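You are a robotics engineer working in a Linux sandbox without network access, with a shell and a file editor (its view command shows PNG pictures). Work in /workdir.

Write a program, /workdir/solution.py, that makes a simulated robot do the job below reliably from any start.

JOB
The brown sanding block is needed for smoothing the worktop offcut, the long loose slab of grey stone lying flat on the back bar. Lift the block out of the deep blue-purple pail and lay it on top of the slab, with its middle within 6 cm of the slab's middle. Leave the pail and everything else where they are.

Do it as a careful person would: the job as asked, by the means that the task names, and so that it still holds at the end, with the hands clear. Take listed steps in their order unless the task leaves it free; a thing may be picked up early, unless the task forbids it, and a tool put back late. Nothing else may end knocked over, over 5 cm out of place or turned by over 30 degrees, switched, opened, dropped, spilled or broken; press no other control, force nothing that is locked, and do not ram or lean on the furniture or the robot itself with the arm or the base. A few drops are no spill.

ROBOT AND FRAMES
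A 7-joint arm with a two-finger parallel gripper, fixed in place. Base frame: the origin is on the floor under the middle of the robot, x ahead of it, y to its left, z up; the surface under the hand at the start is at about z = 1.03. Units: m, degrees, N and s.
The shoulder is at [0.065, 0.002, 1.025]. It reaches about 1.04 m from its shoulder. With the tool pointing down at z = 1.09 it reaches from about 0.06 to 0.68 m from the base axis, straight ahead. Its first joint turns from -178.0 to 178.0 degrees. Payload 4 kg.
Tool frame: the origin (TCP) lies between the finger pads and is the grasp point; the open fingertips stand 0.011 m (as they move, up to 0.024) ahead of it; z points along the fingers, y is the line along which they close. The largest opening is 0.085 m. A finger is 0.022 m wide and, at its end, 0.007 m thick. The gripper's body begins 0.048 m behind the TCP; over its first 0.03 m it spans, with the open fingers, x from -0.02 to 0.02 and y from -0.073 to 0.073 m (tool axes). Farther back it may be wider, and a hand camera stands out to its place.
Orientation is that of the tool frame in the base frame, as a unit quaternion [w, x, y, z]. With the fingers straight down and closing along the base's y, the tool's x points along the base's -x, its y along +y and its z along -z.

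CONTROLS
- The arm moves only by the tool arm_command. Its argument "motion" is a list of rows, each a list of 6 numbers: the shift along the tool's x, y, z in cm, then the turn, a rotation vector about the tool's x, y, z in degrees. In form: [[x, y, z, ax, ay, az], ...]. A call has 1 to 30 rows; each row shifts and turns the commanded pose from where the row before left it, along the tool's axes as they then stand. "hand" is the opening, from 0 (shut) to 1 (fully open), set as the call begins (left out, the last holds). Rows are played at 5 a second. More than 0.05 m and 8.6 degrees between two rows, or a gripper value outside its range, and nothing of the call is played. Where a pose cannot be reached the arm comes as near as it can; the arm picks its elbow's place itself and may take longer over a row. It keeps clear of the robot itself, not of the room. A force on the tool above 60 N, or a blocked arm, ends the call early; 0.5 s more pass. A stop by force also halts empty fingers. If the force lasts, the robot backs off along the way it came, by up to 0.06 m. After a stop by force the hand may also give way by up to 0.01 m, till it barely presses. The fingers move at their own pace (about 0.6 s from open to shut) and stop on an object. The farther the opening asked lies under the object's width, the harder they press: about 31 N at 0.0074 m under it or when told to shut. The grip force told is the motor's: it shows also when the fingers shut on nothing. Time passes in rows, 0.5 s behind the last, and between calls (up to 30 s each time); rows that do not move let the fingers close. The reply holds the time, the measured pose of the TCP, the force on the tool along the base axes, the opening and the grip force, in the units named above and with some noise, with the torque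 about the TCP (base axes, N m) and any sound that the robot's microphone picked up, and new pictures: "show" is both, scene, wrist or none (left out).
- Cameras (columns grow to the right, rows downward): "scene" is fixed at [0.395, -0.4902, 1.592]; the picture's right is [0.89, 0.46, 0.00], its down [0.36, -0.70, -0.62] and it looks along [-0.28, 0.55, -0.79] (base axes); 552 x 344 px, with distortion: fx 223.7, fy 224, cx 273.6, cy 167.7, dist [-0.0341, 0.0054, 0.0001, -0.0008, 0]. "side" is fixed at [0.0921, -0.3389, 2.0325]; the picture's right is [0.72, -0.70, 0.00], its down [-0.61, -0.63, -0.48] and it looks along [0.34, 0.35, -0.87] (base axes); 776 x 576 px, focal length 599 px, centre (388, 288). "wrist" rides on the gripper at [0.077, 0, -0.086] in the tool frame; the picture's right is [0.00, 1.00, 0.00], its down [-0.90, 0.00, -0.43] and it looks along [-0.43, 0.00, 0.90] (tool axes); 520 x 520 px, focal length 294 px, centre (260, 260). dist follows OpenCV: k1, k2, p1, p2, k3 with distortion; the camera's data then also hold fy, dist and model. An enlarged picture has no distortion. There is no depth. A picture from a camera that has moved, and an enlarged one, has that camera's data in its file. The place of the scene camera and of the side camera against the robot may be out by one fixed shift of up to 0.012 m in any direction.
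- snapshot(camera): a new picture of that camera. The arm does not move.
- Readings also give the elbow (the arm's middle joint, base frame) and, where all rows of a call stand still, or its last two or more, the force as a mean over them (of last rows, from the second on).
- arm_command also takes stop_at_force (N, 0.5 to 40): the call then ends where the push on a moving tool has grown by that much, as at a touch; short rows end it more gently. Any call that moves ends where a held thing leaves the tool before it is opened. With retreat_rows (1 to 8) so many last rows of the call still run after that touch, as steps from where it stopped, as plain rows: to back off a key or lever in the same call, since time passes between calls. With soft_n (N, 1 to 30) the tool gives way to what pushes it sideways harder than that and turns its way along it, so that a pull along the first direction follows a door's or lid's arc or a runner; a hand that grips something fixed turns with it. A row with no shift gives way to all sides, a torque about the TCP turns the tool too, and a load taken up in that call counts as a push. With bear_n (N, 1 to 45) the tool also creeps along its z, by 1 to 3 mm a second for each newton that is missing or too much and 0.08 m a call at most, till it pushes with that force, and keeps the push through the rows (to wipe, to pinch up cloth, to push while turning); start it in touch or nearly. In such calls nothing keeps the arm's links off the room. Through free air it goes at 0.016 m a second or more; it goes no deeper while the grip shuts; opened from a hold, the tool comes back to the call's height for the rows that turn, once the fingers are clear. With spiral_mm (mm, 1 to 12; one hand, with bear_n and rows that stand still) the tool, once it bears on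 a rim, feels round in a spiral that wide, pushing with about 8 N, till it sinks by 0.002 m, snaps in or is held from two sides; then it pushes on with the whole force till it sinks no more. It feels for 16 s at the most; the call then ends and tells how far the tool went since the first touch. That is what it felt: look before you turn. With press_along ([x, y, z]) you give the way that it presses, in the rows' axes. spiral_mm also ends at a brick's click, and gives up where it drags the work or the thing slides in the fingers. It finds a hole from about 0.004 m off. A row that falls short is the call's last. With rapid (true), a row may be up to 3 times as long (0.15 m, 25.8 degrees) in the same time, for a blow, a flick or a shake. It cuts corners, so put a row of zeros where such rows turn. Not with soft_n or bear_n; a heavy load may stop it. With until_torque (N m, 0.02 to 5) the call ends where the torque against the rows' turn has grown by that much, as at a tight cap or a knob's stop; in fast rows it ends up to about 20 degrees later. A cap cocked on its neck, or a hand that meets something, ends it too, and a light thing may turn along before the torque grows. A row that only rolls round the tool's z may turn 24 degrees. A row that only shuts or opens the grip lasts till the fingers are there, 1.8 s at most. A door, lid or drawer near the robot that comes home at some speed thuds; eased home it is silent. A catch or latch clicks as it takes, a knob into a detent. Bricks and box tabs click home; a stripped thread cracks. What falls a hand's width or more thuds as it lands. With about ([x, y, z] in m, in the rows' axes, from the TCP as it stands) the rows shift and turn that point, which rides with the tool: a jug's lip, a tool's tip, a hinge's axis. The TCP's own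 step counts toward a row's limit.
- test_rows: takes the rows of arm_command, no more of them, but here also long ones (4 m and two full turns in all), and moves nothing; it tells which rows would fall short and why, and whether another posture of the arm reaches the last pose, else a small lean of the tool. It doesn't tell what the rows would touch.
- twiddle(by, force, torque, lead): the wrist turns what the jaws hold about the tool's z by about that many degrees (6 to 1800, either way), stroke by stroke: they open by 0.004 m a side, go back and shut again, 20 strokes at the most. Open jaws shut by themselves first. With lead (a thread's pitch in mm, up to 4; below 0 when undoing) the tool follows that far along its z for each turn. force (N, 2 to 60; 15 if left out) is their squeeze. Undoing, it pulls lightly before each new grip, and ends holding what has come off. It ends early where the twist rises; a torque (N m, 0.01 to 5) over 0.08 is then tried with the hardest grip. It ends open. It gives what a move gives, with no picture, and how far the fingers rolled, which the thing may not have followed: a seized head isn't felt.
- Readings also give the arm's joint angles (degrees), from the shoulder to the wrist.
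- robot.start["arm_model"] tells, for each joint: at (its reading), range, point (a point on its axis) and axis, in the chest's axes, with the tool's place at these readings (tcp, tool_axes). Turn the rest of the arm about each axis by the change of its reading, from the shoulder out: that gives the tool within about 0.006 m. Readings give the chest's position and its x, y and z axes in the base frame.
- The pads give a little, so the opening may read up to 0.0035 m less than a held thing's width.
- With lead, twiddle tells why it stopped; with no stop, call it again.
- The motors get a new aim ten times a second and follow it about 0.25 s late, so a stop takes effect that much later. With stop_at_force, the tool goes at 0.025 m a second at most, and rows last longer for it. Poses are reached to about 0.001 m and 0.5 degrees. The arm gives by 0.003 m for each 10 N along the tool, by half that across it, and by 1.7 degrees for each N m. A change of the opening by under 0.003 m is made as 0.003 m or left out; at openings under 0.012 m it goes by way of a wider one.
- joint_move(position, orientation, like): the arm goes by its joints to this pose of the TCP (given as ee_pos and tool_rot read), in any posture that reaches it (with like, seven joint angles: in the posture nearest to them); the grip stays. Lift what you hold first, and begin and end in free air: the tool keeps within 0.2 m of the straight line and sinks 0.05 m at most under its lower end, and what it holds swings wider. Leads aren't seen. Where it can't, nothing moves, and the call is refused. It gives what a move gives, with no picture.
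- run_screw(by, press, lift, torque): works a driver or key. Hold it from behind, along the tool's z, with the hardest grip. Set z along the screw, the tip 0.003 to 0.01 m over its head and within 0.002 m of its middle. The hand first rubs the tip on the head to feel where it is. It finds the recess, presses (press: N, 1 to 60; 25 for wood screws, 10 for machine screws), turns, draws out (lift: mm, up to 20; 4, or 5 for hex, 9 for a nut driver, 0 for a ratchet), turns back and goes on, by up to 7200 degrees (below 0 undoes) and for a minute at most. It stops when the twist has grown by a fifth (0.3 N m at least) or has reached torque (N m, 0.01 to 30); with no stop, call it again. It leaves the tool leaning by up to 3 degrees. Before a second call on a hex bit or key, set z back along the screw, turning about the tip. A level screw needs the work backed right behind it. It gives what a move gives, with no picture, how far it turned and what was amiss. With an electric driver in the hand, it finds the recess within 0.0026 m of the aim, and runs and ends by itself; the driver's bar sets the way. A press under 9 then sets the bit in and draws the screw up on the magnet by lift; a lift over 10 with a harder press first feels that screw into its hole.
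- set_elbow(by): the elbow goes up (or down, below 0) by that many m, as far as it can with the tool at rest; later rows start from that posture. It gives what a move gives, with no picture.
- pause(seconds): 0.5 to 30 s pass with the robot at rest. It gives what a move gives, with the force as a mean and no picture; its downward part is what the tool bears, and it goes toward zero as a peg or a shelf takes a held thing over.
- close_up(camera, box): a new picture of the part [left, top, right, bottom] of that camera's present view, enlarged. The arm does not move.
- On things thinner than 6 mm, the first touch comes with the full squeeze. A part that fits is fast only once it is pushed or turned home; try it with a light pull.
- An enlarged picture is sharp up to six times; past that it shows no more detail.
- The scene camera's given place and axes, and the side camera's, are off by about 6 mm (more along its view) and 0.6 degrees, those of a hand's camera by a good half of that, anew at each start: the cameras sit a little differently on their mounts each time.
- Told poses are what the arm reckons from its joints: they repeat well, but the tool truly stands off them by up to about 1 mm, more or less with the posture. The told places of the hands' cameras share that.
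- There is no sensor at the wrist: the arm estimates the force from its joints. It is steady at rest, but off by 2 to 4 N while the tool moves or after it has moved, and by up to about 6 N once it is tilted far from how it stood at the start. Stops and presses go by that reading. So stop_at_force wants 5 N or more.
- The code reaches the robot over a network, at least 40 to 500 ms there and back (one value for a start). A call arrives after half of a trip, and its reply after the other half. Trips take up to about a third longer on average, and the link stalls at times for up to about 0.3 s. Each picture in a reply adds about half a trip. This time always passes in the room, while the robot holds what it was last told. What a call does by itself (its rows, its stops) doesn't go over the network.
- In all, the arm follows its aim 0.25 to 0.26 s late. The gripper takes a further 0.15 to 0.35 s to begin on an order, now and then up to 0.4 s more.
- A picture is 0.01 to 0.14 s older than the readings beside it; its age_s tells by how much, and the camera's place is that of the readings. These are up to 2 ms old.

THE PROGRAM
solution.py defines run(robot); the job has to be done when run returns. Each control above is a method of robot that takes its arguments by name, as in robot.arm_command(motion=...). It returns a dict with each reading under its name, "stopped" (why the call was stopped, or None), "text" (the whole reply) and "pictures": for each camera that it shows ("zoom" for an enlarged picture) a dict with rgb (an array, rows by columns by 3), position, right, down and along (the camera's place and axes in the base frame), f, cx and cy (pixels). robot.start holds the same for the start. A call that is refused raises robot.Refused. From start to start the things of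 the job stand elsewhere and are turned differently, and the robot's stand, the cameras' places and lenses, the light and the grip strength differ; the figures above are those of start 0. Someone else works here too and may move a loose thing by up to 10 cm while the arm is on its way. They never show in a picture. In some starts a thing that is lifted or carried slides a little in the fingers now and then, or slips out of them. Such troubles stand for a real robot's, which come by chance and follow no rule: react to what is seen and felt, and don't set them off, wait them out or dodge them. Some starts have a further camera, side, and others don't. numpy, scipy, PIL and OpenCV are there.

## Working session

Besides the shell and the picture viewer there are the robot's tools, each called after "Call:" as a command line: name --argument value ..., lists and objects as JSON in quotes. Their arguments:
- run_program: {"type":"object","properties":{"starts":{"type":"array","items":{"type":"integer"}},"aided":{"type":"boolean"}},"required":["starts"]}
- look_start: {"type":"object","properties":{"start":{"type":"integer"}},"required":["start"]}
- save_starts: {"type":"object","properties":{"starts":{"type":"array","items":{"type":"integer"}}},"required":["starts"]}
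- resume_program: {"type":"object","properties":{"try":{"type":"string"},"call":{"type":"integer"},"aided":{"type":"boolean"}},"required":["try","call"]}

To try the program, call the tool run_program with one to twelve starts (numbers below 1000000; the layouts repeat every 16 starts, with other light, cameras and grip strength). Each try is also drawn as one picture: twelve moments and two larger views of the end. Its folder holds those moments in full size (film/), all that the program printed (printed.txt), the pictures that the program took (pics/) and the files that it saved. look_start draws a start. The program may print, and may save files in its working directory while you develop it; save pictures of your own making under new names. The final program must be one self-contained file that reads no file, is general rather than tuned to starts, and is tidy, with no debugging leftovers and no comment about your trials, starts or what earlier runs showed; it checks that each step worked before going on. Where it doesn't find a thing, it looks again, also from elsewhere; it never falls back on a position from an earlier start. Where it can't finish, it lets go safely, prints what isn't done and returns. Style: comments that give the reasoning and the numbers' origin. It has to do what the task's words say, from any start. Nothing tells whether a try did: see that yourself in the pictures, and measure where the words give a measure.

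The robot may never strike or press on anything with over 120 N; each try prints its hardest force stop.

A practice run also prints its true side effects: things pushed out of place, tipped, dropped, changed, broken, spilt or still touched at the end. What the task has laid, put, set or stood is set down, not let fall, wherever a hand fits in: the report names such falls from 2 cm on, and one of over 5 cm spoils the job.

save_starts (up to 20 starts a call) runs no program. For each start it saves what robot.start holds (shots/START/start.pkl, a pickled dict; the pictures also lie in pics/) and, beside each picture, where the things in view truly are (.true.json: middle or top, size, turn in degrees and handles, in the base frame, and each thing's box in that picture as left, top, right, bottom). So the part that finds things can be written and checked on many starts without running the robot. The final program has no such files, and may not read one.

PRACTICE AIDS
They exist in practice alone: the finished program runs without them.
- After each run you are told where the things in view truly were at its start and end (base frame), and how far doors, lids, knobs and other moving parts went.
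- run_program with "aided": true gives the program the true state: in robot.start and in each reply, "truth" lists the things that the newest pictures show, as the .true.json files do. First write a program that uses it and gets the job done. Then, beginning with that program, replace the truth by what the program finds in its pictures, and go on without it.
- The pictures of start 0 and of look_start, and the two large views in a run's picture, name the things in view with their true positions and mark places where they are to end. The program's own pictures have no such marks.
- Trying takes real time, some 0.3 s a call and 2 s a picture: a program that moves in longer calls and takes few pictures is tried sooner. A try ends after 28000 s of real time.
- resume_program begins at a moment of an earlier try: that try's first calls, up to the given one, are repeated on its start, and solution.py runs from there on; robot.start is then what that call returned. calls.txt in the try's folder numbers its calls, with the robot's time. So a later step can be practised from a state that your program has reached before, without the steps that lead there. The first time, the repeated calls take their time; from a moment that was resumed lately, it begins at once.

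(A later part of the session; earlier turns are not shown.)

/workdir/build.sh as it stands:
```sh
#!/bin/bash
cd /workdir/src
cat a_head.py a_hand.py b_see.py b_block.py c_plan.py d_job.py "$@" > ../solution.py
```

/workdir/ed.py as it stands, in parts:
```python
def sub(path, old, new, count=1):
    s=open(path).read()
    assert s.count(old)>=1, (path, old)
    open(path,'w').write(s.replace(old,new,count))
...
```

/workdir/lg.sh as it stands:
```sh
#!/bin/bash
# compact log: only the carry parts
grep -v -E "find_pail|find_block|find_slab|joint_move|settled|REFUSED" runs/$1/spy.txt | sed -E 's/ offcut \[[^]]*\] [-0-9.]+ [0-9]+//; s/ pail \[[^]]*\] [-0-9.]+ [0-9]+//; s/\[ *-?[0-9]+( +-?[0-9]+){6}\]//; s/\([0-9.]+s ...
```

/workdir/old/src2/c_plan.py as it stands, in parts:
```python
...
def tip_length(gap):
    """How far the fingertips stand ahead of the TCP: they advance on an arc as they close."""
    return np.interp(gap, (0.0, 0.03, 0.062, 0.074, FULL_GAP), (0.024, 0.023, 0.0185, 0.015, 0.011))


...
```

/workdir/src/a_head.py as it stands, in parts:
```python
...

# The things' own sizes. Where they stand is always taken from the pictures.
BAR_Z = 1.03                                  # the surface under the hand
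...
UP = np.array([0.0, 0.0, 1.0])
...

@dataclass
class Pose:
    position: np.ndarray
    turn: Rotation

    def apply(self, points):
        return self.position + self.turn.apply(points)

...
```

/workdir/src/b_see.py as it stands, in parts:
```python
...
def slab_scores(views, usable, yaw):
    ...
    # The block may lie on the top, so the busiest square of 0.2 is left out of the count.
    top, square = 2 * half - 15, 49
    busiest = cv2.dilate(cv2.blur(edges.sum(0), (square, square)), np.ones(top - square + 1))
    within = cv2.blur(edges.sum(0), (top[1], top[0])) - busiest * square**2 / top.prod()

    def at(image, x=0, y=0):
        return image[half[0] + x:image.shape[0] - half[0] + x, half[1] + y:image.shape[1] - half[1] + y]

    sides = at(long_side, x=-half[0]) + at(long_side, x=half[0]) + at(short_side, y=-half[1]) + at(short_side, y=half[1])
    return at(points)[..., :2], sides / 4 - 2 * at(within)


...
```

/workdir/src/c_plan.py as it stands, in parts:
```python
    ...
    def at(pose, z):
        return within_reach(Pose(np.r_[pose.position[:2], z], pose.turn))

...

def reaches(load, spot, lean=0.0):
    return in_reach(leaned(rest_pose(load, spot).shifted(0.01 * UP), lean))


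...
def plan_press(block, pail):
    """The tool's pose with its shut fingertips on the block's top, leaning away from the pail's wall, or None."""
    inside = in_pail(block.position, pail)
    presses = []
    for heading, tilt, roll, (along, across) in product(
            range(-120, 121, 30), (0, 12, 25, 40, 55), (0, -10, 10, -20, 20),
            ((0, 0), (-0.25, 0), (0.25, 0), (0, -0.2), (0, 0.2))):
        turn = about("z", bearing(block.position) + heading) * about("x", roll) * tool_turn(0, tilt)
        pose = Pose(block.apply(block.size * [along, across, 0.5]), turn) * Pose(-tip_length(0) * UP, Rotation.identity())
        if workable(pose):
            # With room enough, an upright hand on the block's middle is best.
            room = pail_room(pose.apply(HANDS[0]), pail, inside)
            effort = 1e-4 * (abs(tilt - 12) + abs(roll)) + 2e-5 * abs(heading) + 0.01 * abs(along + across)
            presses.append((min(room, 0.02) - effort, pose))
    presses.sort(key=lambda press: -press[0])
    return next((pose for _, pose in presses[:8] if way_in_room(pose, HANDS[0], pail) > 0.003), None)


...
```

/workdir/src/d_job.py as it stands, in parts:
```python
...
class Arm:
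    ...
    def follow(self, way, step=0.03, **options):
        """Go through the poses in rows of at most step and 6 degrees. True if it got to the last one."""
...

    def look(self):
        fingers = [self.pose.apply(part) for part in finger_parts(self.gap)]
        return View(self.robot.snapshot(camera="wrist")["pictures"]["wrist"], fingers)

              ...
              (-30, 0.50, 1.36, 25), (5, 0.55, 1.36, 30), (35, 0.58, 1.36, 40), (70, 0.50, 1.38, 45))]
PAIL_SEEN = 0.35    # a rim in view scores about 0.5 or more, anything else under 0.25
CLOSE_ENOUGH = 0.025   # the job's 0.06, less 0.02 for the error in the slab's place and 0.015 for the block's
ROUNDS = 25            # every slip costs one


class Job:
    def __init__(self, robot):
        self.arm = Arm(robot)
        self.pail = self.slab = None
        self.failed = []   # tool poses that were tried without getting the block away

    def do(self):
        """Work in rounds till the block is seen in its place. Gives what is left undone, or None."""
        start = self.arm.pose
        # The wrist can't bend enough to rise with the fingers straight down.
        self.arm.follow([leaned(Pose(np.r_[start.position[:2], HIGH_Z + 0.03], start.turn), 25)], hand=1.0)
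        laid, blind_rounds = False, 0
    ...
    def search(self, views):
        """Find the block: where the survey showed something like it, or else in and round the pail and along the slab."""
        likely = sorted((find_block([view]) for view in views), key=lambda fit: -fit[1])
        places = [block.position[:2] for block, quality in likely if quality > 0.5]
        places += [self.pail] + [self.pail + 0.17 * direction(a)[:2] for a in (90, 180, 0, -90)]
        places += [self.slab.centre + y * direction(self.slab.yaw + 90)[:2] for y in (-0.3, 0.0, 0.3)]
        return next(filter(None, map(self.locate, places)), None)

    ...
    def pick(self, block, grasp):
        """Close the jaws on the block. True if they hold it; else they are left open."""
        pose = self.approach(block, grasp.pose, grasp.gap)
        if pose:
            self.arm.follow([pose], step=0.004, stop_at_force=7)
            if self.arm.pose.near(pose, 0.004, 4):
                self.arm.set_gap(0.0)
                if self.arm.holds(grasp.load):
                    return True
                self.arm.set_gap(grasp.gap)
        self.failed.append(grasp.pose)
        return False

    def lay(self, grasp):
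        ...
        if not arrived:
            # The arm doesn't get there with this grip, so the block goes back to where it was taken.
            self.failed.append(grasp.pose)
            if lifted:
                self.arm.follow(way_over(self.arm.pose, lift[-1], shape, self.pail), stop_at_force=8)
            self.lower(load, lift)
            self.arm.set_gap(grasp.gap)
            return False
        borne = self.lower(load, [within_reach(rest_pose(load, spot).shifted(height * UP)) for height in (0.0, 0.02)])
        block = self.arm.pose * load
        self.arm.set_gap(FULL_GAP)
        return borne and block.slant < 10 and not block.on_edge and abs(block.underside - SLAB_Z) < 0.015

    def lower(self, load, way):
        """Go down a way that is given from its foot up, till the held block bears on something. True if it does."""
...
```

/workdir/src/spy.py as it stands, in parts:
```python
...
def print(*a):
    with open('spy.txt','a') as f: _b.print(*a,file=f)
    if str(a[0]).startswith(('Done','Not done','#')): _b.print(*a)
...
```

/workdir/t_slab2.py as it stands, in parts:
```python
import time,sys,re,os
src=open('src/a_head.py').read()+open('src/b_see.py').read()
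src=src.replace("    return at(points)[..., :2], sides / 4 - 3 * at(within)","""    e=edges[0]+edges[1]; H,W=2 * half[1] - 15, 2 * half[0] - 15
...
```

```bash
cd /workdir && ./lg.sh 011_start58 190 | head -90; echo ======; ./lg.sh 011_start61 190
```

```text
   plan_grasp -> Grasp(Pose([ 0.589 -0.238  1.057] z [ 0.208 -0.001 -0.978] x [ 0.978 -0.005  0.208]) gap 0.085 merit 0.0367 sound True load Block([-0.001  0.     0.008] yaw 0 slant 168.0 h 
   pick -> True 
22 snapshot block [0.59, -0.238, 1.049] 0.0 0
   follow_block -> Block([ 0.588 -0.235  1.038] yaw -0 slant 0.8 h 0.03) 
   find_load -> Block([-0.006 -0.002  0.019] yaw -0 slant 168.7 h 0.03) 
23 ac 14 {} t 55.6 [0.5942, -0.2332, 1.3325]  F [0.1, 3.0, 1.6] gap 0.0622 19.4 
24 snapshot block [0.597, -0.235, 1.325] 1.0 19
   follow_block -> Block([ 0.6   -0.234  1.313] yaw 1 slant 20.4 h 0.03) 
   find_load -> Block([-0.005 -0.002  0.02 ] yaw -0 slant 169.5 h 0.03) 
   plan_spot -> [0.63  0.356] 
25 ac 30 {} t 61.6 [0.6169, 0.1907, 1.1139]  F [-1.4, -0.2, 0.8] gap 0.0063 2.5 STOP stopped in row 23: the held thing left the tool; the commanded pose is now 
   lay -> False 
   plan_grasp -> Grasp(Pose([0.614 0.127 1.073] z [ 0.282  0.127 -0.951] x [0.867 0.391 0.309]) gap 0.085 merit 0.0419 sound True load Block([-0.001 -0.     0.008] yaw 0 slant 162.0 h 0.03))
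   pick -> False 
   plan_grasp -> Grasp(Pose([0.603 0.045 1.073] z [ 0.282  0.126 -0.951] x [0.869 0.387 0.309]) gap 0.085 merit 0.0419 sound True load Block([-0.001  0.     0.008] yaw 0 slant 162.0 h 0.03))
   pick -> True 
67 snapshot block [0.605, 0.045, 1.065] 25.0 0
   follow_block -> Block([0.604 0.048 1.051] yaw 24 slant 3.1 h 0.03) 
   find_load -> Block([-0.007 -0.002  0.021] yaw 0 slant 165.4 h 0.03) 
68 ac 3 {} t 145.2 [0.6046, 0.045, 1.1282]  F [0.0, 1.3, 2.6] gap 0.0511 0.1 STOP stopped in row 3: the held thing left the tool; the commanded pose is now t
   lay -> False 
   plan_grasp -> Grasp(Pose([0.607 0.048 1.073] z [ 0.282  0.127 -0.951] x [0.868 0.389 0.309]) gap 0.085 merit 0.0419 sound True load Block([-0.001  0.     0.008] yaw -0 slant 162.0 h 0.03)
   pick -> True 
91 snapshot block [0.609, 0.048, 1.065] 25.0 0
   follow_block -> Block([0.608 0.05  1.052] yaw 24 slant 2.7 h 0.03) 
   find_load -> Block([-0.006 -0.002  0.021] yaw 0 slant 164.8 h 0.03) 
92 ac 3 {} t 190.5 [0.6081, 0.0482, 1.127]  F [-1.3, -0.5, -0.2] gap 0.0622 19.2 
93 snapshot block [0.61, 0.049, 1.119] 25.0 0
   follow_block -> Block([0.608 0.051 1.105] yaw 24 slant 4.6 h 0.03) 
   find_load -> Block([-0.006 -0.003  0.022] yaw 1 slant 166.6 h 0.03) 
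   plan_spot -> [0.626 0.356] 
94 ac 14 {} t 195.1 [0.6246, 0.3555, 1.1148]  F [0.5, 1.3, 1.5] gap 0.0011 2.3 STOP stopped in row 14: the held thing left the tool; the commanded pose is now 
   lay -> False 
   plan_grasp -> Grasp(Pose([0.619 0.323 1.073] z [ 0.264  0.161 -0.951] x [0.812 0.496 0.309]) gap 0.085 merit 0.0419 sound True load Block([-0.001 -0.     0.008] yaw -0 slant 162.0 h 0.03)
   pick -> True 
117 snapshot block [0.623, 0.324, 1.065] 32.0 0
   follow_block -> Block([0.622 0.326 1.052] yaw 31 slant 1.6 h 0.03) 
   find_load -> Block([-0.006 -0.002  0.02 ] yaw 0 slant 163.7 h 0.03) 
118 ac 3 {} t 243.0 [0.6222, 0.3237, 1.1278]  F [0.0, 1.0, 2.5] gap 0.0622 19.8 
119 snapshot block [0.623, 0.324, 1.12] 32.0 0
   follow_block -> Block([0.621 0.326 1.108] yaw 31 slant 1.5 h 0.03) 
   find_load -> Block([-0.006 -0.002  0.019] yaw 0 slant 163.7 h 0.03) 
   plan_spot -> [0.626 0.356] 
120 ac 3 {} t 245.0 [0.6245, 0.355, 1.1126]  F [-1.8, 1.9, 2.9] gap 0.0622 19.5 
121 snapshot block [0.625, 0.355, 1.104] 32.0 0
   follow_block -> Block([0.623 0.356 1.092] yaw 32 slant 0.8 h 0.03) 
   find_load -> Block([-0.007 -0.002  0.019] yaw -0 slant 162.8 h 0.03) 
122 ac 26 {'saf': 6} t 250.0 [0.6245, 0.3562, 1.073]  F [0.9, 3.2, 1.5] gap 0.0622 19.4 STOP stopped in row 18: the force on the tool changed by as much as was asked; t
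   lower -> True 
123 ac 1 {'hand': 1.0} t 251.4 [0.6245, 0.3563, 1.073]  F [0.8, 3.2, 1.5] gap 0.0851 0.0 
   lay -> True 
======
   plan_grasp -> Grasp(Pose([ 0.487 -0.208  1.057] z [ 0.208 -0.001 -0.978] x [ 0.978 -0.005  0.208]) gap 0.085 merit 0.0413 sound True load Block([-0.001  0.     0.008] yaw 0 slant 168.0 h 
   pick -> True 
22 snapshot block [0.49, -0.21, 1.049] -1.0 0
   follow_block -> Block([ 0.488 -0.212  1.041] yaw -1 slant 2.2 h 0.03) 
   find_load -> Block([-0.003  0.002  0.017] yaw 0 slant 170.0 h 0.03) 
23 ac 13 {} t 50.9 [0.4879, -0.2092, 1.3129]  F [-0.2, -0.9, 0.8] gap 0.062 19.9 
24 snapshot block [0.491, -0.21, 1.298] -1.0 5
   follow_block -> Block([ 0.491 -0.212  1.29 ] yaw -1 slant 5.0 h 0.03) 
   find_load -> Block([-0.004  0.002  0.023] yaw 0 slant 167.6 h 0.03) 
   plan_spot -> [0.511 0.44 ] 
25 ac 30 {} t 58.0 [0.506, 0.3929, 1.1211]  F [-0.3, -1.2, -1.6] gap 0.062 19.7 
26 ac 3 {} t 59.3 [0.5072, 0.4391, 1.1211]  F [-0.3, -0.1, -0.5] gap 0.062 19.5 
27 snapshot block [0.51, 0.441, 1.107] 44.0 2
   follow_block -> Block([0.509 0.439 1.099] yaw 44 slant 2.3 h 0.03) 
   find_load -> Block([-0.004  0.002  0.022] yaw 1 slant 167.8 h 0.03) 
28 ac 27 {'saf': 6} t 62.7 [0.5105, 0.4386, 1.0958]  F [-0.8, 0.1, 2.2] gap 0.062 19.4 STOP stopped in row 12: the force on the tool changed by as much as was asked; t
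29 ac 18 {'saf': 6} t 64.1 [0.5107, 0.4385, 1.0958]  F [-0.7, -0.6, 0.8] gap 0.062 19.9 STOP stopped in row 4: the force on the tool changed by as much as was asked; th
   lower -> True 
30 ac 1 {'hand': 1.0} t 65.6 [0.5107, 0.4385, 1.0957]  F [-0.7, -0.7, 0.8] gap 0.0853 0.1 
   lay -> False 
   plan_grasp -> Grasp(Pose([0.512 0.437 1.073] z [ 0.185  0.181 -0.966] x [0.69  0.676 0.259]) gap 0.085 merit 0.0420 sound True load Block([-0.001  0.     0.008] yaw -0 slant 165.0 h 0.03)
   pick -> True 
53 snapshot block [0.514, 0.439, 1.065] 44.0 0
   follow_block -> Block([0.514 0.438 1.055] yaw 44 slant 3.2 h 0.03) 
   find_load -> Block([-0.004  0.002  0.017] yaw 0 slant 168.2 h 0.03) 
54 ac 3 {} t 112.1 [0.5126, 0.4381, 1.1275]  F [-0.1, -1.6, -0.3] gap 0.062 20.2 
55 snapshot block [0.514, 0.439, 1.12] 44.0 0
   follow_block -> Block([0.514 0.437 1.112] yaw 44 slant 0.1 h 0.03) 
   find_load -> Block([-0.004  0.001  0.015] yaw 1 slant 165.1 h 0.03) 
   plan_spot -> [0.512 0.436] 
56 ac 2 {} t 113.5 [0.5109, 0.435, 1.1111]  F [-2.1, -0.7, 1.1] gap 0.062 19.3 
57 snapshot block [0.513, 0.436, 1.103] 44.0 3
   follow_block -> Block([0.513 0.435 1.094] yaw 44 slant 4.0 h 0.03) 
   find_load -> Block([-0.004  0.001  0.016] yaw 1 slant 166.1 h 0.03) 
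58 ac 26 {'saf': 6} t 117.9 [0.5104, 0.4348, 1.0738]  F [0.2, 0.0, 2.0] gap 0.062 19.7 STOP stopped in row 16: the force on the tool changed by as much as was asked; t
   lower -> True 
59 ac 1 {'hand': 1.0} t 119.2 [0.5105, 0.4347, 1.0745]  F [0.3, 0.3, 1.9] gap 0.0853 0.1 
   lay -> True 
```

```bash
cd /workdir && sed -n 25,32p runs/011_start61/calls.txt | cut -c1-200; cat > solution.py <<'EOF'
def run(robot):
    r = robot.snapshot(camera="wrist")
    print([ (t['name'], t['centre'], t['yaw'], t['tilt']) for t in r.get('truth', [])])
    r = robot.snapshot(camera="scene")
    robot.arm_command(motion=[[0]*6], hand=1.0)
    robot.arm_command(motion=[[0,0,-3,0,0,0]]*3)
EOF
```

```text
25 58.0 s arm_command
26 59.3 s arm_command
27 59.5 s snapshot
28 62.7 s arm_command
29 64.1 s arm_command
30 65.6 s arm_command
31 69.0 s arm_command
32 69.8 s arm_command
```

Call:
resume_program --try "011_start61" --call 29 --aided true

```text
start 61: the program ran to its end; ended at 68 s after 4 calls; force stops 0; side effects: none; picture: runs/012_start61/film.png
truly, at the start (base frame, m): sanding block middle [0.49, -0.208, 1.049], turned 0.0 degrees; worktop offcut middle [0.509, 0.443, 1.04], turned -172.0 degrees
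truly, at the end (base frame, m): sanding block middle [0.514, 0.44, 1.065], turned 45.0 degrees; worktop offcut middle [0.509, 0.443, 1.04], turned -172.0 degrees
[('sanding block', [0.514, 0.44, 1.065], 45.0, 0), ('worktop offcut', [0.509, 0.443, 1.04], -172.0, 0)]
```

```bash
cd /workdir && ./build.sh && awk 'length>120{print FILENAME": "FNR": "length}' src/a_*.py src/b_*.py src/c_*.py src/d_job.py; python - <<'EOF'
import ast,re
src=open('/workdir/solution.py').read()
t=ast.parse(src)
names=set()
for n in ast.walk(t):
    if isinstance(n,(ast.FunctionDef,ast.ClassDef)): names.add(n.name)
    if isinstance(n,ast.Name) and isinstance(n.ctx,ast.Store): names.add(n.id)
    if isinstance(n,ast.alias): names.add(n.asname or n.name)
    if isinstance(n,ast.arg): names.add(n.arg)
for k in sorted(names):
    if len(re.findall(r'\b'+re.escape(k)+r'\b',src))<2: print('unused?',k)
# per-function unused locals
for f in ast.walk(t):
    if isinstance(f,ast.FunctionDef):
        st={n.id for n in ast.walk(f) if isinstance(n,ast.Name) and isinstance(n.ctx,ast.Store)}|{a.arg for a in f.args.args}
        ld={n.id for n in ast.walk(f) if isinstance(n,ast.Name) and isinstance(n.ctx,ast.Load)}
        if st-ld-{'_','self'}: print(f.name, st-ld)
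print(len(src.splitlines()))
EOF
grep -n -i -E "start [0-9]|trial|run [0-9]|debug|truth|open\(" solution.py; cat ed.py
```

```text
src/b_see.py: 116: 121
src/c_plan.py: 204: 122
src/d_job.py: 127: 122
unused? __mul__
972
def sub(path, old, new, count=1):
    s=open(path).read()
    assert s.count(old)>=1, (path, old)
    open(path,'w').write(s.replace(old,new,count))
def cut(path, a, b, new):
    s=open(path).read(); i=s.index(a); j=s.index(b,i) if b else len(s)
    open(path,'w').write(s[:i]+new+s[j:]); return s[i:j]
```

```bash
cd /workdir && python - <<'EOF'
from ed import sub
sub('src/b_see.py','''    sides = at(long_side, x=-half[0]) + at(long_side, x=half[0]) + at(short_side, y=-half[1]) + at(short_side, y=half[1])
''','''    sides = sum(at(long_side, x=sign * half[0]) + at(short_side, y=sign * half[1]) for sign in (-1, 1))
''')
sub('src/c_plan.py','''        pose = Pose(block.apply(block.size * [along, across, 0.5]), turn) * Pose(-tip_length(0) * UP, Rotation.identity())
''','''        pose = Pose(block.apply(block.size * [along, across, 0.5]) - turn.apply(tip_length(0) * UP), turn)
''')
sub('src/d_job.py','''"""Find the block: where the survey showed something like it, or else in and round the pail and along the slab."""''',
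 '''"""Find the block: where the survey showed its like, or else in and round the pail and along the slab."""''')
sub('src/a_head.py','''# The things' own sizes. Where they stand is always taken from the pictures.''',
 '''# The things' own sizes, as measured. Where they stand is always taken from the pictures.''')
sub('src/a_head.py','''@dataclass
class Pose:
    position''','''@dataclass
class Pose:
    """A frame's place and turn; a * b is the frame b, given in the frame a."""
    position''')
sub('src/c_plan.py','''def reaches(load, spot, lean=0.0):
''','''def reaches(load, spot, lean=0.0):
    """Whether this grip gets the load to just over the spot, with the hand leaning by so much more."""
''')
sub('src/d_job.py','''PAIL_SEEN = 0.35    # a rim''','''PAIL_SEEN = 0.35       # a rim''')
sub('src/d_job.py','''ROUNDS = 25            # every slip costs one''','''ROUNDS = 25            # two to four do the job; every slip costs one more''')
sub('src/d_job.py','''class Job:
''','''class Job:
    """The rounds, and what is known of the room between them."""

''')
sub('src/d_job.py','''    def look(self):
''','''    def look(self):
        """A new picture of the hand camera, with the fingers masked."""
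''')
sub('src/d_job.py','''        borne = self.lower(load, [within''','''        borne = self.lower(load, [within''')
sub('src/d_job.py','''        if pose:
            self.arm.follow([pose], step=0.004, stop_at_force=7)
''','''        if pose:
            # A finger that lands on the block stops the hand short of the pose; then the jaws are not shut.
            self.arm.follow([pose], step=0.004, stop_at_force=7)
''')
EOF
./build.sh && awk 'length>120{print FNR": "length}' solution.py; python -c "import ast;ast.parse(open('solution.py').read())"; timeout 500 python t_plan.py 2>&1 | tail -5
```

```text
    [ 0.61  -0.227  1.049] grasp ('pos [ 0.608 -0.227  1.058] lean 22@-0 cam@0', 0.085, np.float64(0.0368), True, np.True_) 0.3s
in (0.59, -0.24) (0, 0) 90
    [ 0.59  -0.24   1.049] grasp ('pos [ 0.59  -0.239  1.057] lean 12@-90 cam@-90', 0.085, np.float64(0.0398), True, np.True_) 0.4s
in (0.59, -0.24) (0, 0) 50
    [ 0.59  -0.24   1.049] grasp ('pos [ 0.589 -0.241  1.057] lean 12@50 cam@50', 0.085, np.float64(0.0389), True, np.True_) 0.4s
```

Call:
run_program --starts '[64,65,66,67,69,70,71,72,73,74,75,76]' --aided false

```text
start 64: the program ran to its end; ended at 103 s after 45 calls; force stops 0; side effects: none; picture: runs/013_start64/film.png
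truly, at the start (base frame, m): sanding block middle [0.459, -0.33, 1.049], turned 0.0 degrees; worktop offcut middle [0.504, 0.295, 1.04], turned 3.0 degrees; purple pail middle [0.459, -0.33, 1.12], turned 0.0 degrees; tape roll middle [0.679, -0.27, 1.056], turned 0.0 degrees
truly, at the end (base frame, m): sanding block middle [0.504, 0.293, 1.065], turned 34.0 degrees; worktop offcut middle [0.504, 0.295, 1.04], turned 3.0 degrees
Done: the block lies on the slab, 0.2 cm from its middle.

start 65: the program ran to its end; ended at 103 s after 42 calls; force stops 0; side effects: none; picture: runs/013_start65/film.png
truly, at the start (base frame, m): sanding block middle [0.49, -0.2, 1.049], turned 0.0 degrees; worktop offcut middle [0.501, 0.374, 1.04], turned -6.0 degrees; purple pail middle [0.49, -0.2, 1.12], turned 0.0 degrees; tape roll middle [0.71, -0.14, 1.056], turned 0.0 degrees
truly, at the end (base frame, m): sanding block middle [0.497, 0.371, 1.065], turned 40.0 degrees; worktop offcut middle [0.501, 0.374, 1.04], turned -6.0 degrees
Done: the block lies on the slab, 0.3 cm from its middle.

start 66: the program ran to its end; ended at 149 s after 76 calls; force stops 0; side effects: none; picture: runs/013_start66/film.png
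truly, at the start (base frame, m): sanding block middle [0.54, -0.089, 1.049], turned 0.0 degrees; worktop offcut middle [0.556, 0.549, 1.04], turned -171.0 degrees; purple pail middle [0.54, -0.089, 1.12], turned 0.0 degrees; tape roll middle [0.76, -0.029, 1.056], turned 0.0 degrees
truly, at the end (base frame, m): sanding block middle [0.557, 0.549, 1.065], turned 49.0 degrees; worktop offcut middle [0.556, 0.549, 1.04], turned -171.0 degrees
Done: the block lies on the slab, 0.1 cm from its middle.

start 67: the program ran to its end; ended at 140 s after 65 calls; force stops 0; side effects: none; picture: runs/013_start67/film.png
truly, at the start (base frame, m): sanding block middle [0.54, -0.163, 1.049], turned 0.0 degrees; worktop offcut middle [0.599, 0.526, 1.04], turned 3.0 degrees; purple pail middle [0.54, -0.163, 1.12], turned 0.0 degrees; tape roll middle [0.76, -0.103, 1.056], turned 0.0 degrees
truly, at the end (base frame, m): sanding block middle [0.606, 0.524, 1.065], turned 44.0 degrees; worktop offcut middle [0.599, 0.526, 1.04], turned 3.0 degrees
Done: the block lies on the slab, 0.7 cm from its middle.

start 69: the program ran to its end; ended at 94 s after 43 calls; force stops 0; side effects: none; picture: runs/013_start69/film.png
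truly, at the start (base frame, m): sanding block middle [0.49, -0.147, 1.049], turned 0.0 degrees; worktop offcut middle [0.53, 0.453, 1.04], turned 0.0 degrees; purple pail middle [0.49, -0.147, 1.12], turned 0.0 degrees; tape roll middle [0.71, -0.087, 1.056], turned 0.0 degrees
truly, at the end (base frame, m): sanding block middle [0.526, 0.452, 1.065], turned 45.0 degrees; worktop offcut middle [0.53, 0.453, 1.04], turned 0.0 degrees
Done: the block lies on the slab, 0.4 cm from its middle.

start 70: the program ran to its end; ended at 343 s after 159 calls; force stops 0; side effects: none; picture: runs/013_start70/film.png
truly, at the start (base frame, m): sanding block middle [0.59, -0.064, 1.049], turned 0.0 degrees; worktop offcut middle [0.548, 0.703, 1.04], turned -175.0 degrees
truly, at the end (base frame, m): sanding block middle [0.553, 0.705, 1.065], turned 55.0 degrees; worktop offcut middle [0.548, 0.703, 1.04], turned -175.0 degrees
Done: the block lies on the slab, 0.2 cm from its middle.

start 71: the program ran to its end; ended at 181 s after 94 calls; force stops 0; side effects: none; picture: runs/013_start71/film.png
truly, at the start (base frame, m): sanding block middle [0.54, -0.167, 1.049], turned 0.0 degrees; worktop offcut middle [0.607, 0.478, 1.04], turned -3.0 degrees; purple pail middle [0.54, -0.167, 1.12], turned 0.0 degrees; tape roll middle [0.76, -0.107, 1.056], turned 0.0 degrees
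truly, at the end (base frame, m): sanding block middle [0.601, 0.471, 1.065], turned 41.0 degrees; worktop offcut middle [0.607, 0.478, 1.04], turned -3.0 degrees
Done: the block lies on the slab, 0.7 cm from its middle.

start 72: the program ran to its end; ended at 340 s after 159 calls; force stops 0; side effects: none; picture: runs/013_start72/film.png
truly, at the start (base frame, m): sanding block middle [0.59, -0.183, 1.049], turned 0.0 degrees; worktop offcut middle [0.59, 0.553, 1.04], turned -13.0 degrees
truly, at the end (base frame, m): sanding block middle [0.594, 0.55, 1.065], turned 46.0 degrees; worktop offcut middle [0.59, 0.553, 1.04], turned -13.0 degrees
Done: the block lies on the slab, 0.5 cm from its middle.

start 73: the program ran to its end; ended at 105 s after 44 calls; force stops 0; side effects: none; picture: runs/013_start73/film.png
truly, at the start (base frame, m): sanding block middle [0.482, -0.23, 1.049], turned 0.0 degrees; worktop offcut middle [0.58, 0.342, 1.04], turned -5.0 degrees; purple pail middle [0.482, -0.23, 1.12], turned 0.0 degrees; tape roll middle [0.702, -0.17, 1.056], turned 0.0 degrees
truly, at the end (base frame, m): sanding block middle [0.583, 0.344, 1.065], turned 33.0 degrees; worktop offcut middle [0.58, 0.342, 1.04], turned -5.0 degrees
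Done: the block lies on the slab, 0.2 cm from its middle.

start 74: the program ran to its end; ended at 109 s after 43 calls; force stops 0; side effects: none; picture: runs/013_start74/film.png
truly, at the start (base frame, m): sanding block middle [0.59, -0.24, 1.049], turned 0.0 degrees; worktop offcut middle [0.63, 0.36, 1.04], turned 0.0 degrees; purple pail middle [0.59, -0.24, 1.12], turned 0.0 degrees
truly, at the end (base frame, m): sanding block middle [0.633, 0.357, 1.065], turned 32.0 degrees; worktop offcut middle [0.63, 0.36, 1.04], turned 0.0 degrees
Done: the block lies on the slab, 0.4 cm from its middle.

start 75: the program ran to its end; ended at 108 s after 43 calls; force stops 0; side effects: none; picture: runs/013_start75/film.png
truly, at the start (base frame, m): sanding block middle [0.489, -0.28, 1.049], turned 0.0 degrees; worktop offcut middle [0.502, 0.321, 1.04], turned -3.0 degrees
truly, at the end (base frame, m): sanding block middle [0.499, 0.322, 1.065], turned 36.0 degrees; worktop offcut middle [0.502, 0.321, 1.04], turned -3.0 degrees
Done: the block lies on the slab, 0.6 cm from its middle.

start 76: the program ran to its end; ended at 218 s after 95 calls; force stops 0; side effects: none; picture: runs/013_start76/film.png
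truly, at the start (base frame, m): sanding block middle [0.59, -0.072, 1.049], turned 0.0 degrees; worktop offcut middle [0.682, 0.508, 1.04], turned 1.0 degrees
truly, at the end (base frame, m): sanding block middle [0.677, 0.504, 1.065], turned 38.0 degrees; worktop offcut middle [0.682, 0.508, 1.04], turned 1.0 degrees
Done: the block lies on the slab, 0.1 cm from its middle.
```

View /workdir/runs/013_start70/film.png

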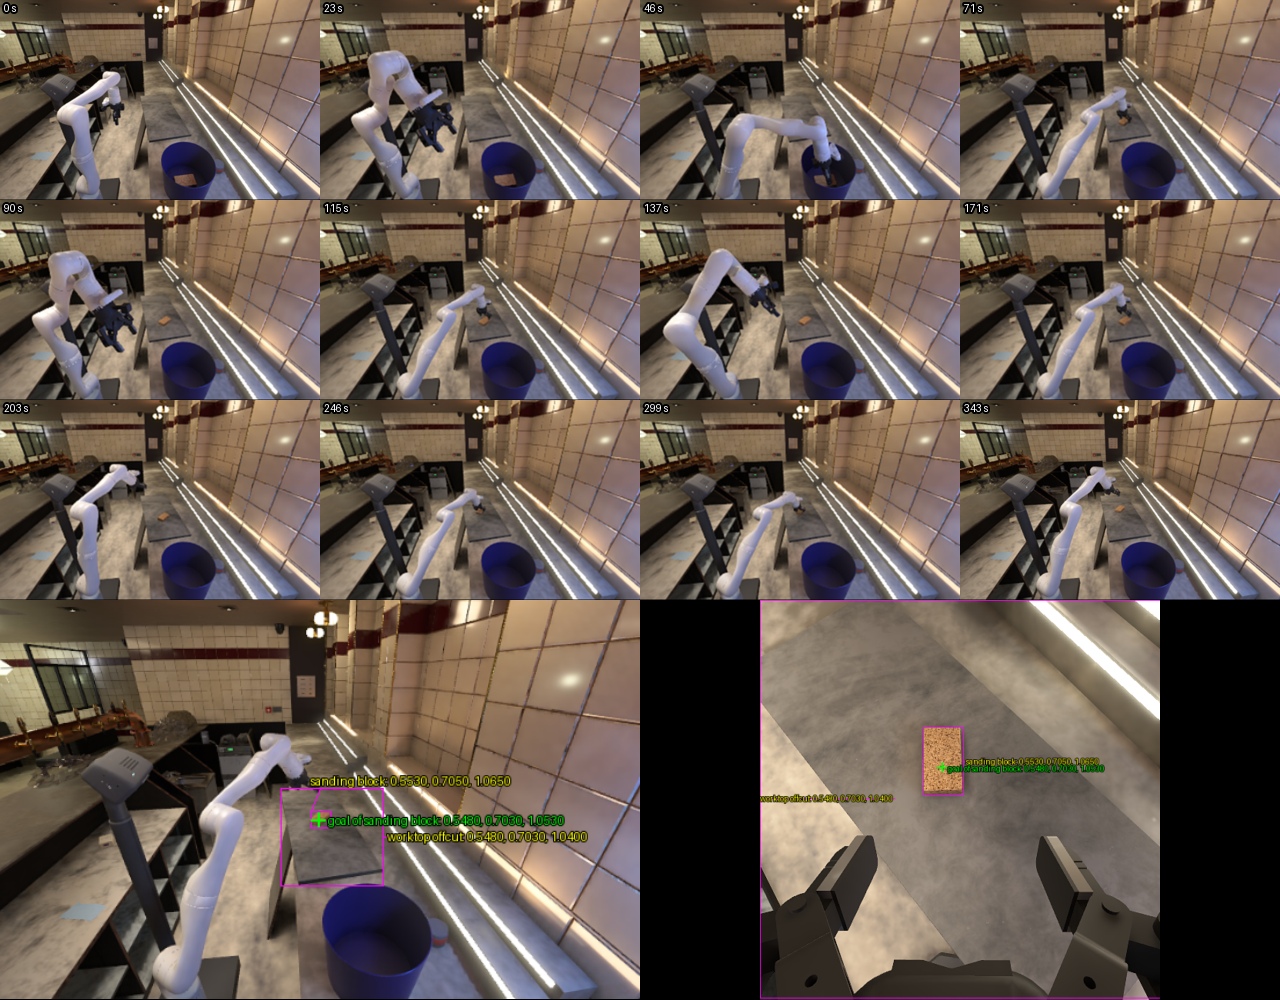

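```bash
cd /workdir && ls runs/013_start70 runs/013_start70/film; cat runs/013_start70/printed.txt; head -30 runs/013_start70/calls.txt; ls runs/013_start70/pics | head -8; cat runs/013_start70/pics/$(ls runs/013_start70/pics | grep json | head -1)
```

```text
runs/013_start70:
calls.txt
film
film.png
pics
printed.txt
solution.py

runs/013_start70/film:
00_0s.png
01_23s.png
02_46s.png
03_71s.png
04_90s.png
05_115s.png
06_137s.png
07_171s.png
08_203s.png
09_246s.png
10_299s.png
11_343s.png
Done: the block lies on the slab, 0.2 cm from its middle.
1 4.8 s arm_command
2 11.2 s joint_move
3 11.6 s snapshot
4 14.7 s joint_move
5 15.1 s snapshot
6 17.8 s joint_move
7 18.1 s snapshot
8 23.0 s joint_move
9 23.4 s snapshot
10 31.6 s joint_move
11 31.9 s snapshot
12 33.9 s arm_command
13 34.3 s snapshot
14 37.4 s arm_command
15 38.6 s arm_command
16 38.9 s snapshot
17 46.3 s arm_command
18 46.7 s snapshot
19 48.5 s arm_command
20 51.1 s arm_command
21 53.3 s arm_command
22 53.6 s snapshot
23 57.3 s arm_command
24 57.6 s snapshot
25 64.5 s arm_command
26 64.8 s snapshot
27 69.4 s arm_command
28 71.0 s arm_command
29 74.7 s arm_command
30 75.7 s arm_command
000_scene.json
000_scene.png
000_side.json
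000_side.png
000_wrist.json
000_wrist.png
004_wrist.json
004_wrist.png
{"position": [0.4019, -0.484, 1.7585], "right": [0.9929, -0.1185, 0.0], "down": [-0.0501, -0.4201, -0.9061], "along": [0.1074, 0.8997, -0.4231], "f": 227.7, "cx": 273.6, "cy": 167.7, "fy": 228.0, "dist": [-0.0341, 0.0054, 0.0001, -0.0008, 0], "model": "radial", "age_s": 0.037}
```

```bash
cd /workdir && ./build.sh spy.py
```

```text
(no output)
```

Call:
run_program --starts '[70,72]' --aided true

```text
start 70: the program ran to its end; ended at 334 s after 160 calls; force stops 0; side effects: none; picture: runs/014_start70/film.png
truly, at the start (base frame, m): sanding block middle [0.59, -0.064, 1.049], turned 0.0 degrees; worktop offcut middle [0.548, 0.703, 1.04], turned -175.0 degrees
truly, at the end (base frame, m): sanding block middle [0.553, 0.704, 1.065], turned 56.0 degrees; worktop offcut middle [0.548, 0.703, 1.04], turned -175.0 degrees
Done: the block lies on the slab, 0.1 cm from its middle.

start 72: the program ran to its end; ended at 150 s after 73 calls; force stops 0; side effects: none; picture: runs/014_start72/film.png
truly, at the start (base frame, m): sanding block middle [0.59, -0.183, 1.049], turned 0.0 degrees; worktop offcut middle [0.59, 0.553, 1.04], turned -13.0 degrees
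truly, at the end (base frame, m): sanding block middle [0.594, 0.547, 1.065], turned 46.0 degrees; worktop offcut middle [0.59, 0.553, 1.04], turned -13.0 degrees
Done: the block lies on the slab, 0.3 cm from its middle.
```

```bash
cd /workdir && grep -E "settled|plan_grasp|plan_spot|pick ->|lay ->|slide ->|left the tool|follow_block -> None|STOP" runs/014_start70/spy.txt | sed -E 's/\[ *-?[0-9]+( +-?[0-9]+){6}\]//; s/\([0-9.]+s\)//; s/arm_command/ac/; s/stop_at_force/saf/' | cut -c1-190; echo; awk '{printf "%s:%s(%s) ", $1, substr($4,1,2), $2} END{print ""}' runs/013_start72/calls.txt
```

```text
   settled -> Block([ 0.593 -0.063  1.049] yaw -0 slant 0.0 h 0.03) 
   plan_grasp -> Grasp(Pose([ 0.591 -0.063  1.057] z [ 0.208 -0.001 -0.978] x [ 0.978 -0.006  0.208]) gap 0.085 merit 0.0349 sound True load Block([-0.001 -0.     0.008] yaw -0 slant 168.0 h
   pick -> True 
   plan_spot -> [0.571 0.486] 
27 ac 27 {'saf': 6} t 68.0 [0.569, 0.484, 1.0767]  F [-0.3, -0.3, -0.2] gap 0.0621 31.0 STOP stopped in row 17: the force on the tool changed by as much as was asked; t
   lay -> True 
   settled -> Block([0.569 0.486 1.065] yaw 43 slant 0.0 h 0.03) 
   plan_grasp -> Grasp(Pose([0.568 0.485 1.073] z [ 0.226  0.211 -0.951] x [0.695 0.65  0.309]) gap 0.085 merit 0.0349 sound True load Block([-0.001  0.     0.008] yaw -0 slant 162.0 h 0.03)
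   pick -> True 
   plan_spot -> [0.567 0.546] 
56 ac 26 {'saf': 6} t 124.8 [0.5645, 0.5443, 1.0774]  F [-1.3, -0.4, 0.4] gap 0.0621 30.2 STOP stopped in row 16: the force on the tool changed by as much as was asked; t
57 ac 14 {'saf': 6} t 126.5 [0.5657, 0.5444, 1.0758]  F [-0.7, -0.2, -0.5] gap 0.0621 31.2 STOP stopped in row 4: the force on the tool changed by as much as was asked; th
   lay -> True 
   settled -> Block([0.566 0.547 1.065] yaw 47 slant 0.0 h 0.03) 
   plan_grasp -> Grasp(Pose([0.564 0.545 1.073] z [ 0.312  0.33  -0.891] x [0.612 0.647 0.454]) gap 0.085 merit 0.0348 sound True load Block([-0.001 -0.     0.009] yaw -0 slant 153.0 h 0.03)
   pick -> True 
   plan_spot -> [0.562 0.61 ] 
86 ac 26 {'saf': 6} t 184.0 [0.5594, 0.6069, 1.0753]  F [-1.4, 0.0, 0.5] gap 0.0621 30.8 STOP stopped in row 17: the force on the tool changed by as much as was asked; t
   lay -> True 
   settled -> Block([0.56  0.61  1.065] yaw 50 slant 0.0 h 0.03) 
   plan_grasp -> Grasp(Pose([0.558 0.607 1.074] z [ 0.35   0.418 -0.839] x [0.538 0.643 0.545]) gap 0.085 merit 0.0346 sound True load Block([-0.002  0.     0.009] yaw -0 slant 147.0 h 0.03)
   pick -> True 
   plan_spot -> [0.557 0.67 ] 
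115 ac 26 {'saf': 6} t 240.5 [0.5547, 0.6666, 1.0758]  F [-2.0, 0.1, -1.1] gap 0.0621 30.9 STOP stopped in row 17: the force on the tool changed by as much as was asked; t
   lay -> True 
   settled -> Block([0.557 0.671 1.065] yaw 53 slant 0.0 h 0.03) 
   plan_grasp -> Grasp(Pose([0.554 0.668 1.073] z [ 0.386  0.514 -0.766] x [0.46  0.612 0.643]) gap 0.085 merit 0.0345 sound True load Block([-0.002  0.     0.009] yaw 0 slant 140.0 h 0.03))
   pick -> True 
   plan_spot -> [0.554 0.706] 
144 ac 26 {'saf': 6} t 299.1 [0.5514, 0.7017, 1.0749]  F [-2.0, 0.7, -0.1] gap 0.0621 30.9 STOP stopped in row 17: the force on the tool changed by as much as was asked; t
   lay -> True 
   settled -> Block([0.553 0.706 1.065] yaw 55 slant 0.0 h 0.03) 

1:ar(1.7) 2:jo(8.6) 3:sn(8.8) 4:jo(11.6) 5:sn(11.9) 6:jo(14.4) 7:sn(14.7) 8:jo(19.5) 9:sn(19.7) 10:jo(27.6) 11:sn(27.8) 12:ar(29.4) 13:sn(29.7) 14:ar(33.5) 15:ar(34.5) 16:sn(34.7) 17:ar(42.1) 18:sn(42.3) 19:ar(46.2) 20:ar(47.2) 21:jo(49.5) 22:sn(49.8) 23:jo(52.8) 24:sn(53.0) 25:jo(55.6) 26:sn(55.8) 27:jo(60.6) 28:sn(60.8) 29:jo(68.8) 30:sn(69.0) 31:ar(71.5) 32:sn(71.8) 33:ar(76.0) 34:ar(77.0) 35:sn(77.2) 36:ar(83.7) 37:sn(84.0) 38:ar(85.7) 39:ar(89.0) 40:ar(92.1) 41:ar(96.9) 42:ar(98.7) 43:jo(100.9) 44:sn(101.1) 45:jo(104.1) 46:sn(104.3) 47:jo(106.9) 48:sn(107.1) 49:jo(111.9) 50:sn(112.1) 51:jo(120.2) 52:sn(120.4) 53:ar(123.0) 54:sn(123.3) 55:ar(126.5) 56:ar(127.5) 57:sn(127.7) 58:ar(135.1) 59:sn(135.3) 60:ar(137.2) 61:ar(139.7) 62:ar(141.7) 63:sn(141.9) 64:ar(146.1) 65:sn(146.3) 66:ar(153.6) 67:ar(156.7) 68:ar(158.5) 69:jo(160.8) 70:sn(161.1) 71:jo(164.6) 72:sn(164.9) 73:jo(167.5) 74:sn(167.7) 75:jo(172.5) 76:sn(172.7) 77:jo(183.9) 78:sn(184.1) 79:ar(185.9) 80:sn(186.1) 81:ar(189.6) 82:ar(190.5) 83:sn(190.7) 84:ar(193.2) 85:sn(193.5) 86:ar(195.2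) 87:ar(197.7) 88:ar(199.7) 89:sn(199.9) 90:ar(201.5) 91:sn(201.7) 92:ar(204.6) 93:ar(208.1) 94:ar(209.8) 95:jo(212.5) 96:sn(212.7) 97:jo(215.7) 98:sn(215.9) 99:jo(218.5) 100:sn(218.8) 101:jo(223.5) 102:sn(223.8) 103:jo(235.0) 104:sn(235.2) 105:ar(236.9) 106:sn(237.1) 107:ar(240.1) 108:ar(241.1) 109:sn(241.3) 110:ar(243.9) 111:sn(244.1) 112:ar(245.8) 113:ar(248.3) 114:ar(250.4) 115:sn(250.6) 116:ar(252.2) 117:ar(252.7) 118:ar(254.5) 119:jo(257.6) 120:sn(257.8) 121:jo(260.8) 122:sn(261.1) 123:jo(263.6) 124:sn(263.9) 125:jo(268.6) 126:sn(269.0) 127:jo(280.7) 128:sn(280.9) 129:ar(282.6) 130:sn(282.9) 131:ar(285.9) 132:ar(286.9) 133:sn(287.1) 134:ar(289.6) 135:sn(289.9) 136:ar(291.5) 137:ar(294.1) 138:ar(295.9) 139:sn(296.1) 140:ar(297.8) 141:sn(298.0) 142:ar(299.6) 143:sn(299.9) 144:ar(304.2) 145:ar(305.6) 146:ar(309.3) 147:ar(310.2) 148:jo(312.9) 149:sn(313.2) 150:jo(316.2) 151:sn(316.4) 152:jo(319.0) 153:sn(319.2) 154:jo(324.0) 155:sn(324.2) 156:jo(336.8) 157:sn(337.0) 158:ar(339.1) 159:sn(339.3) 
```

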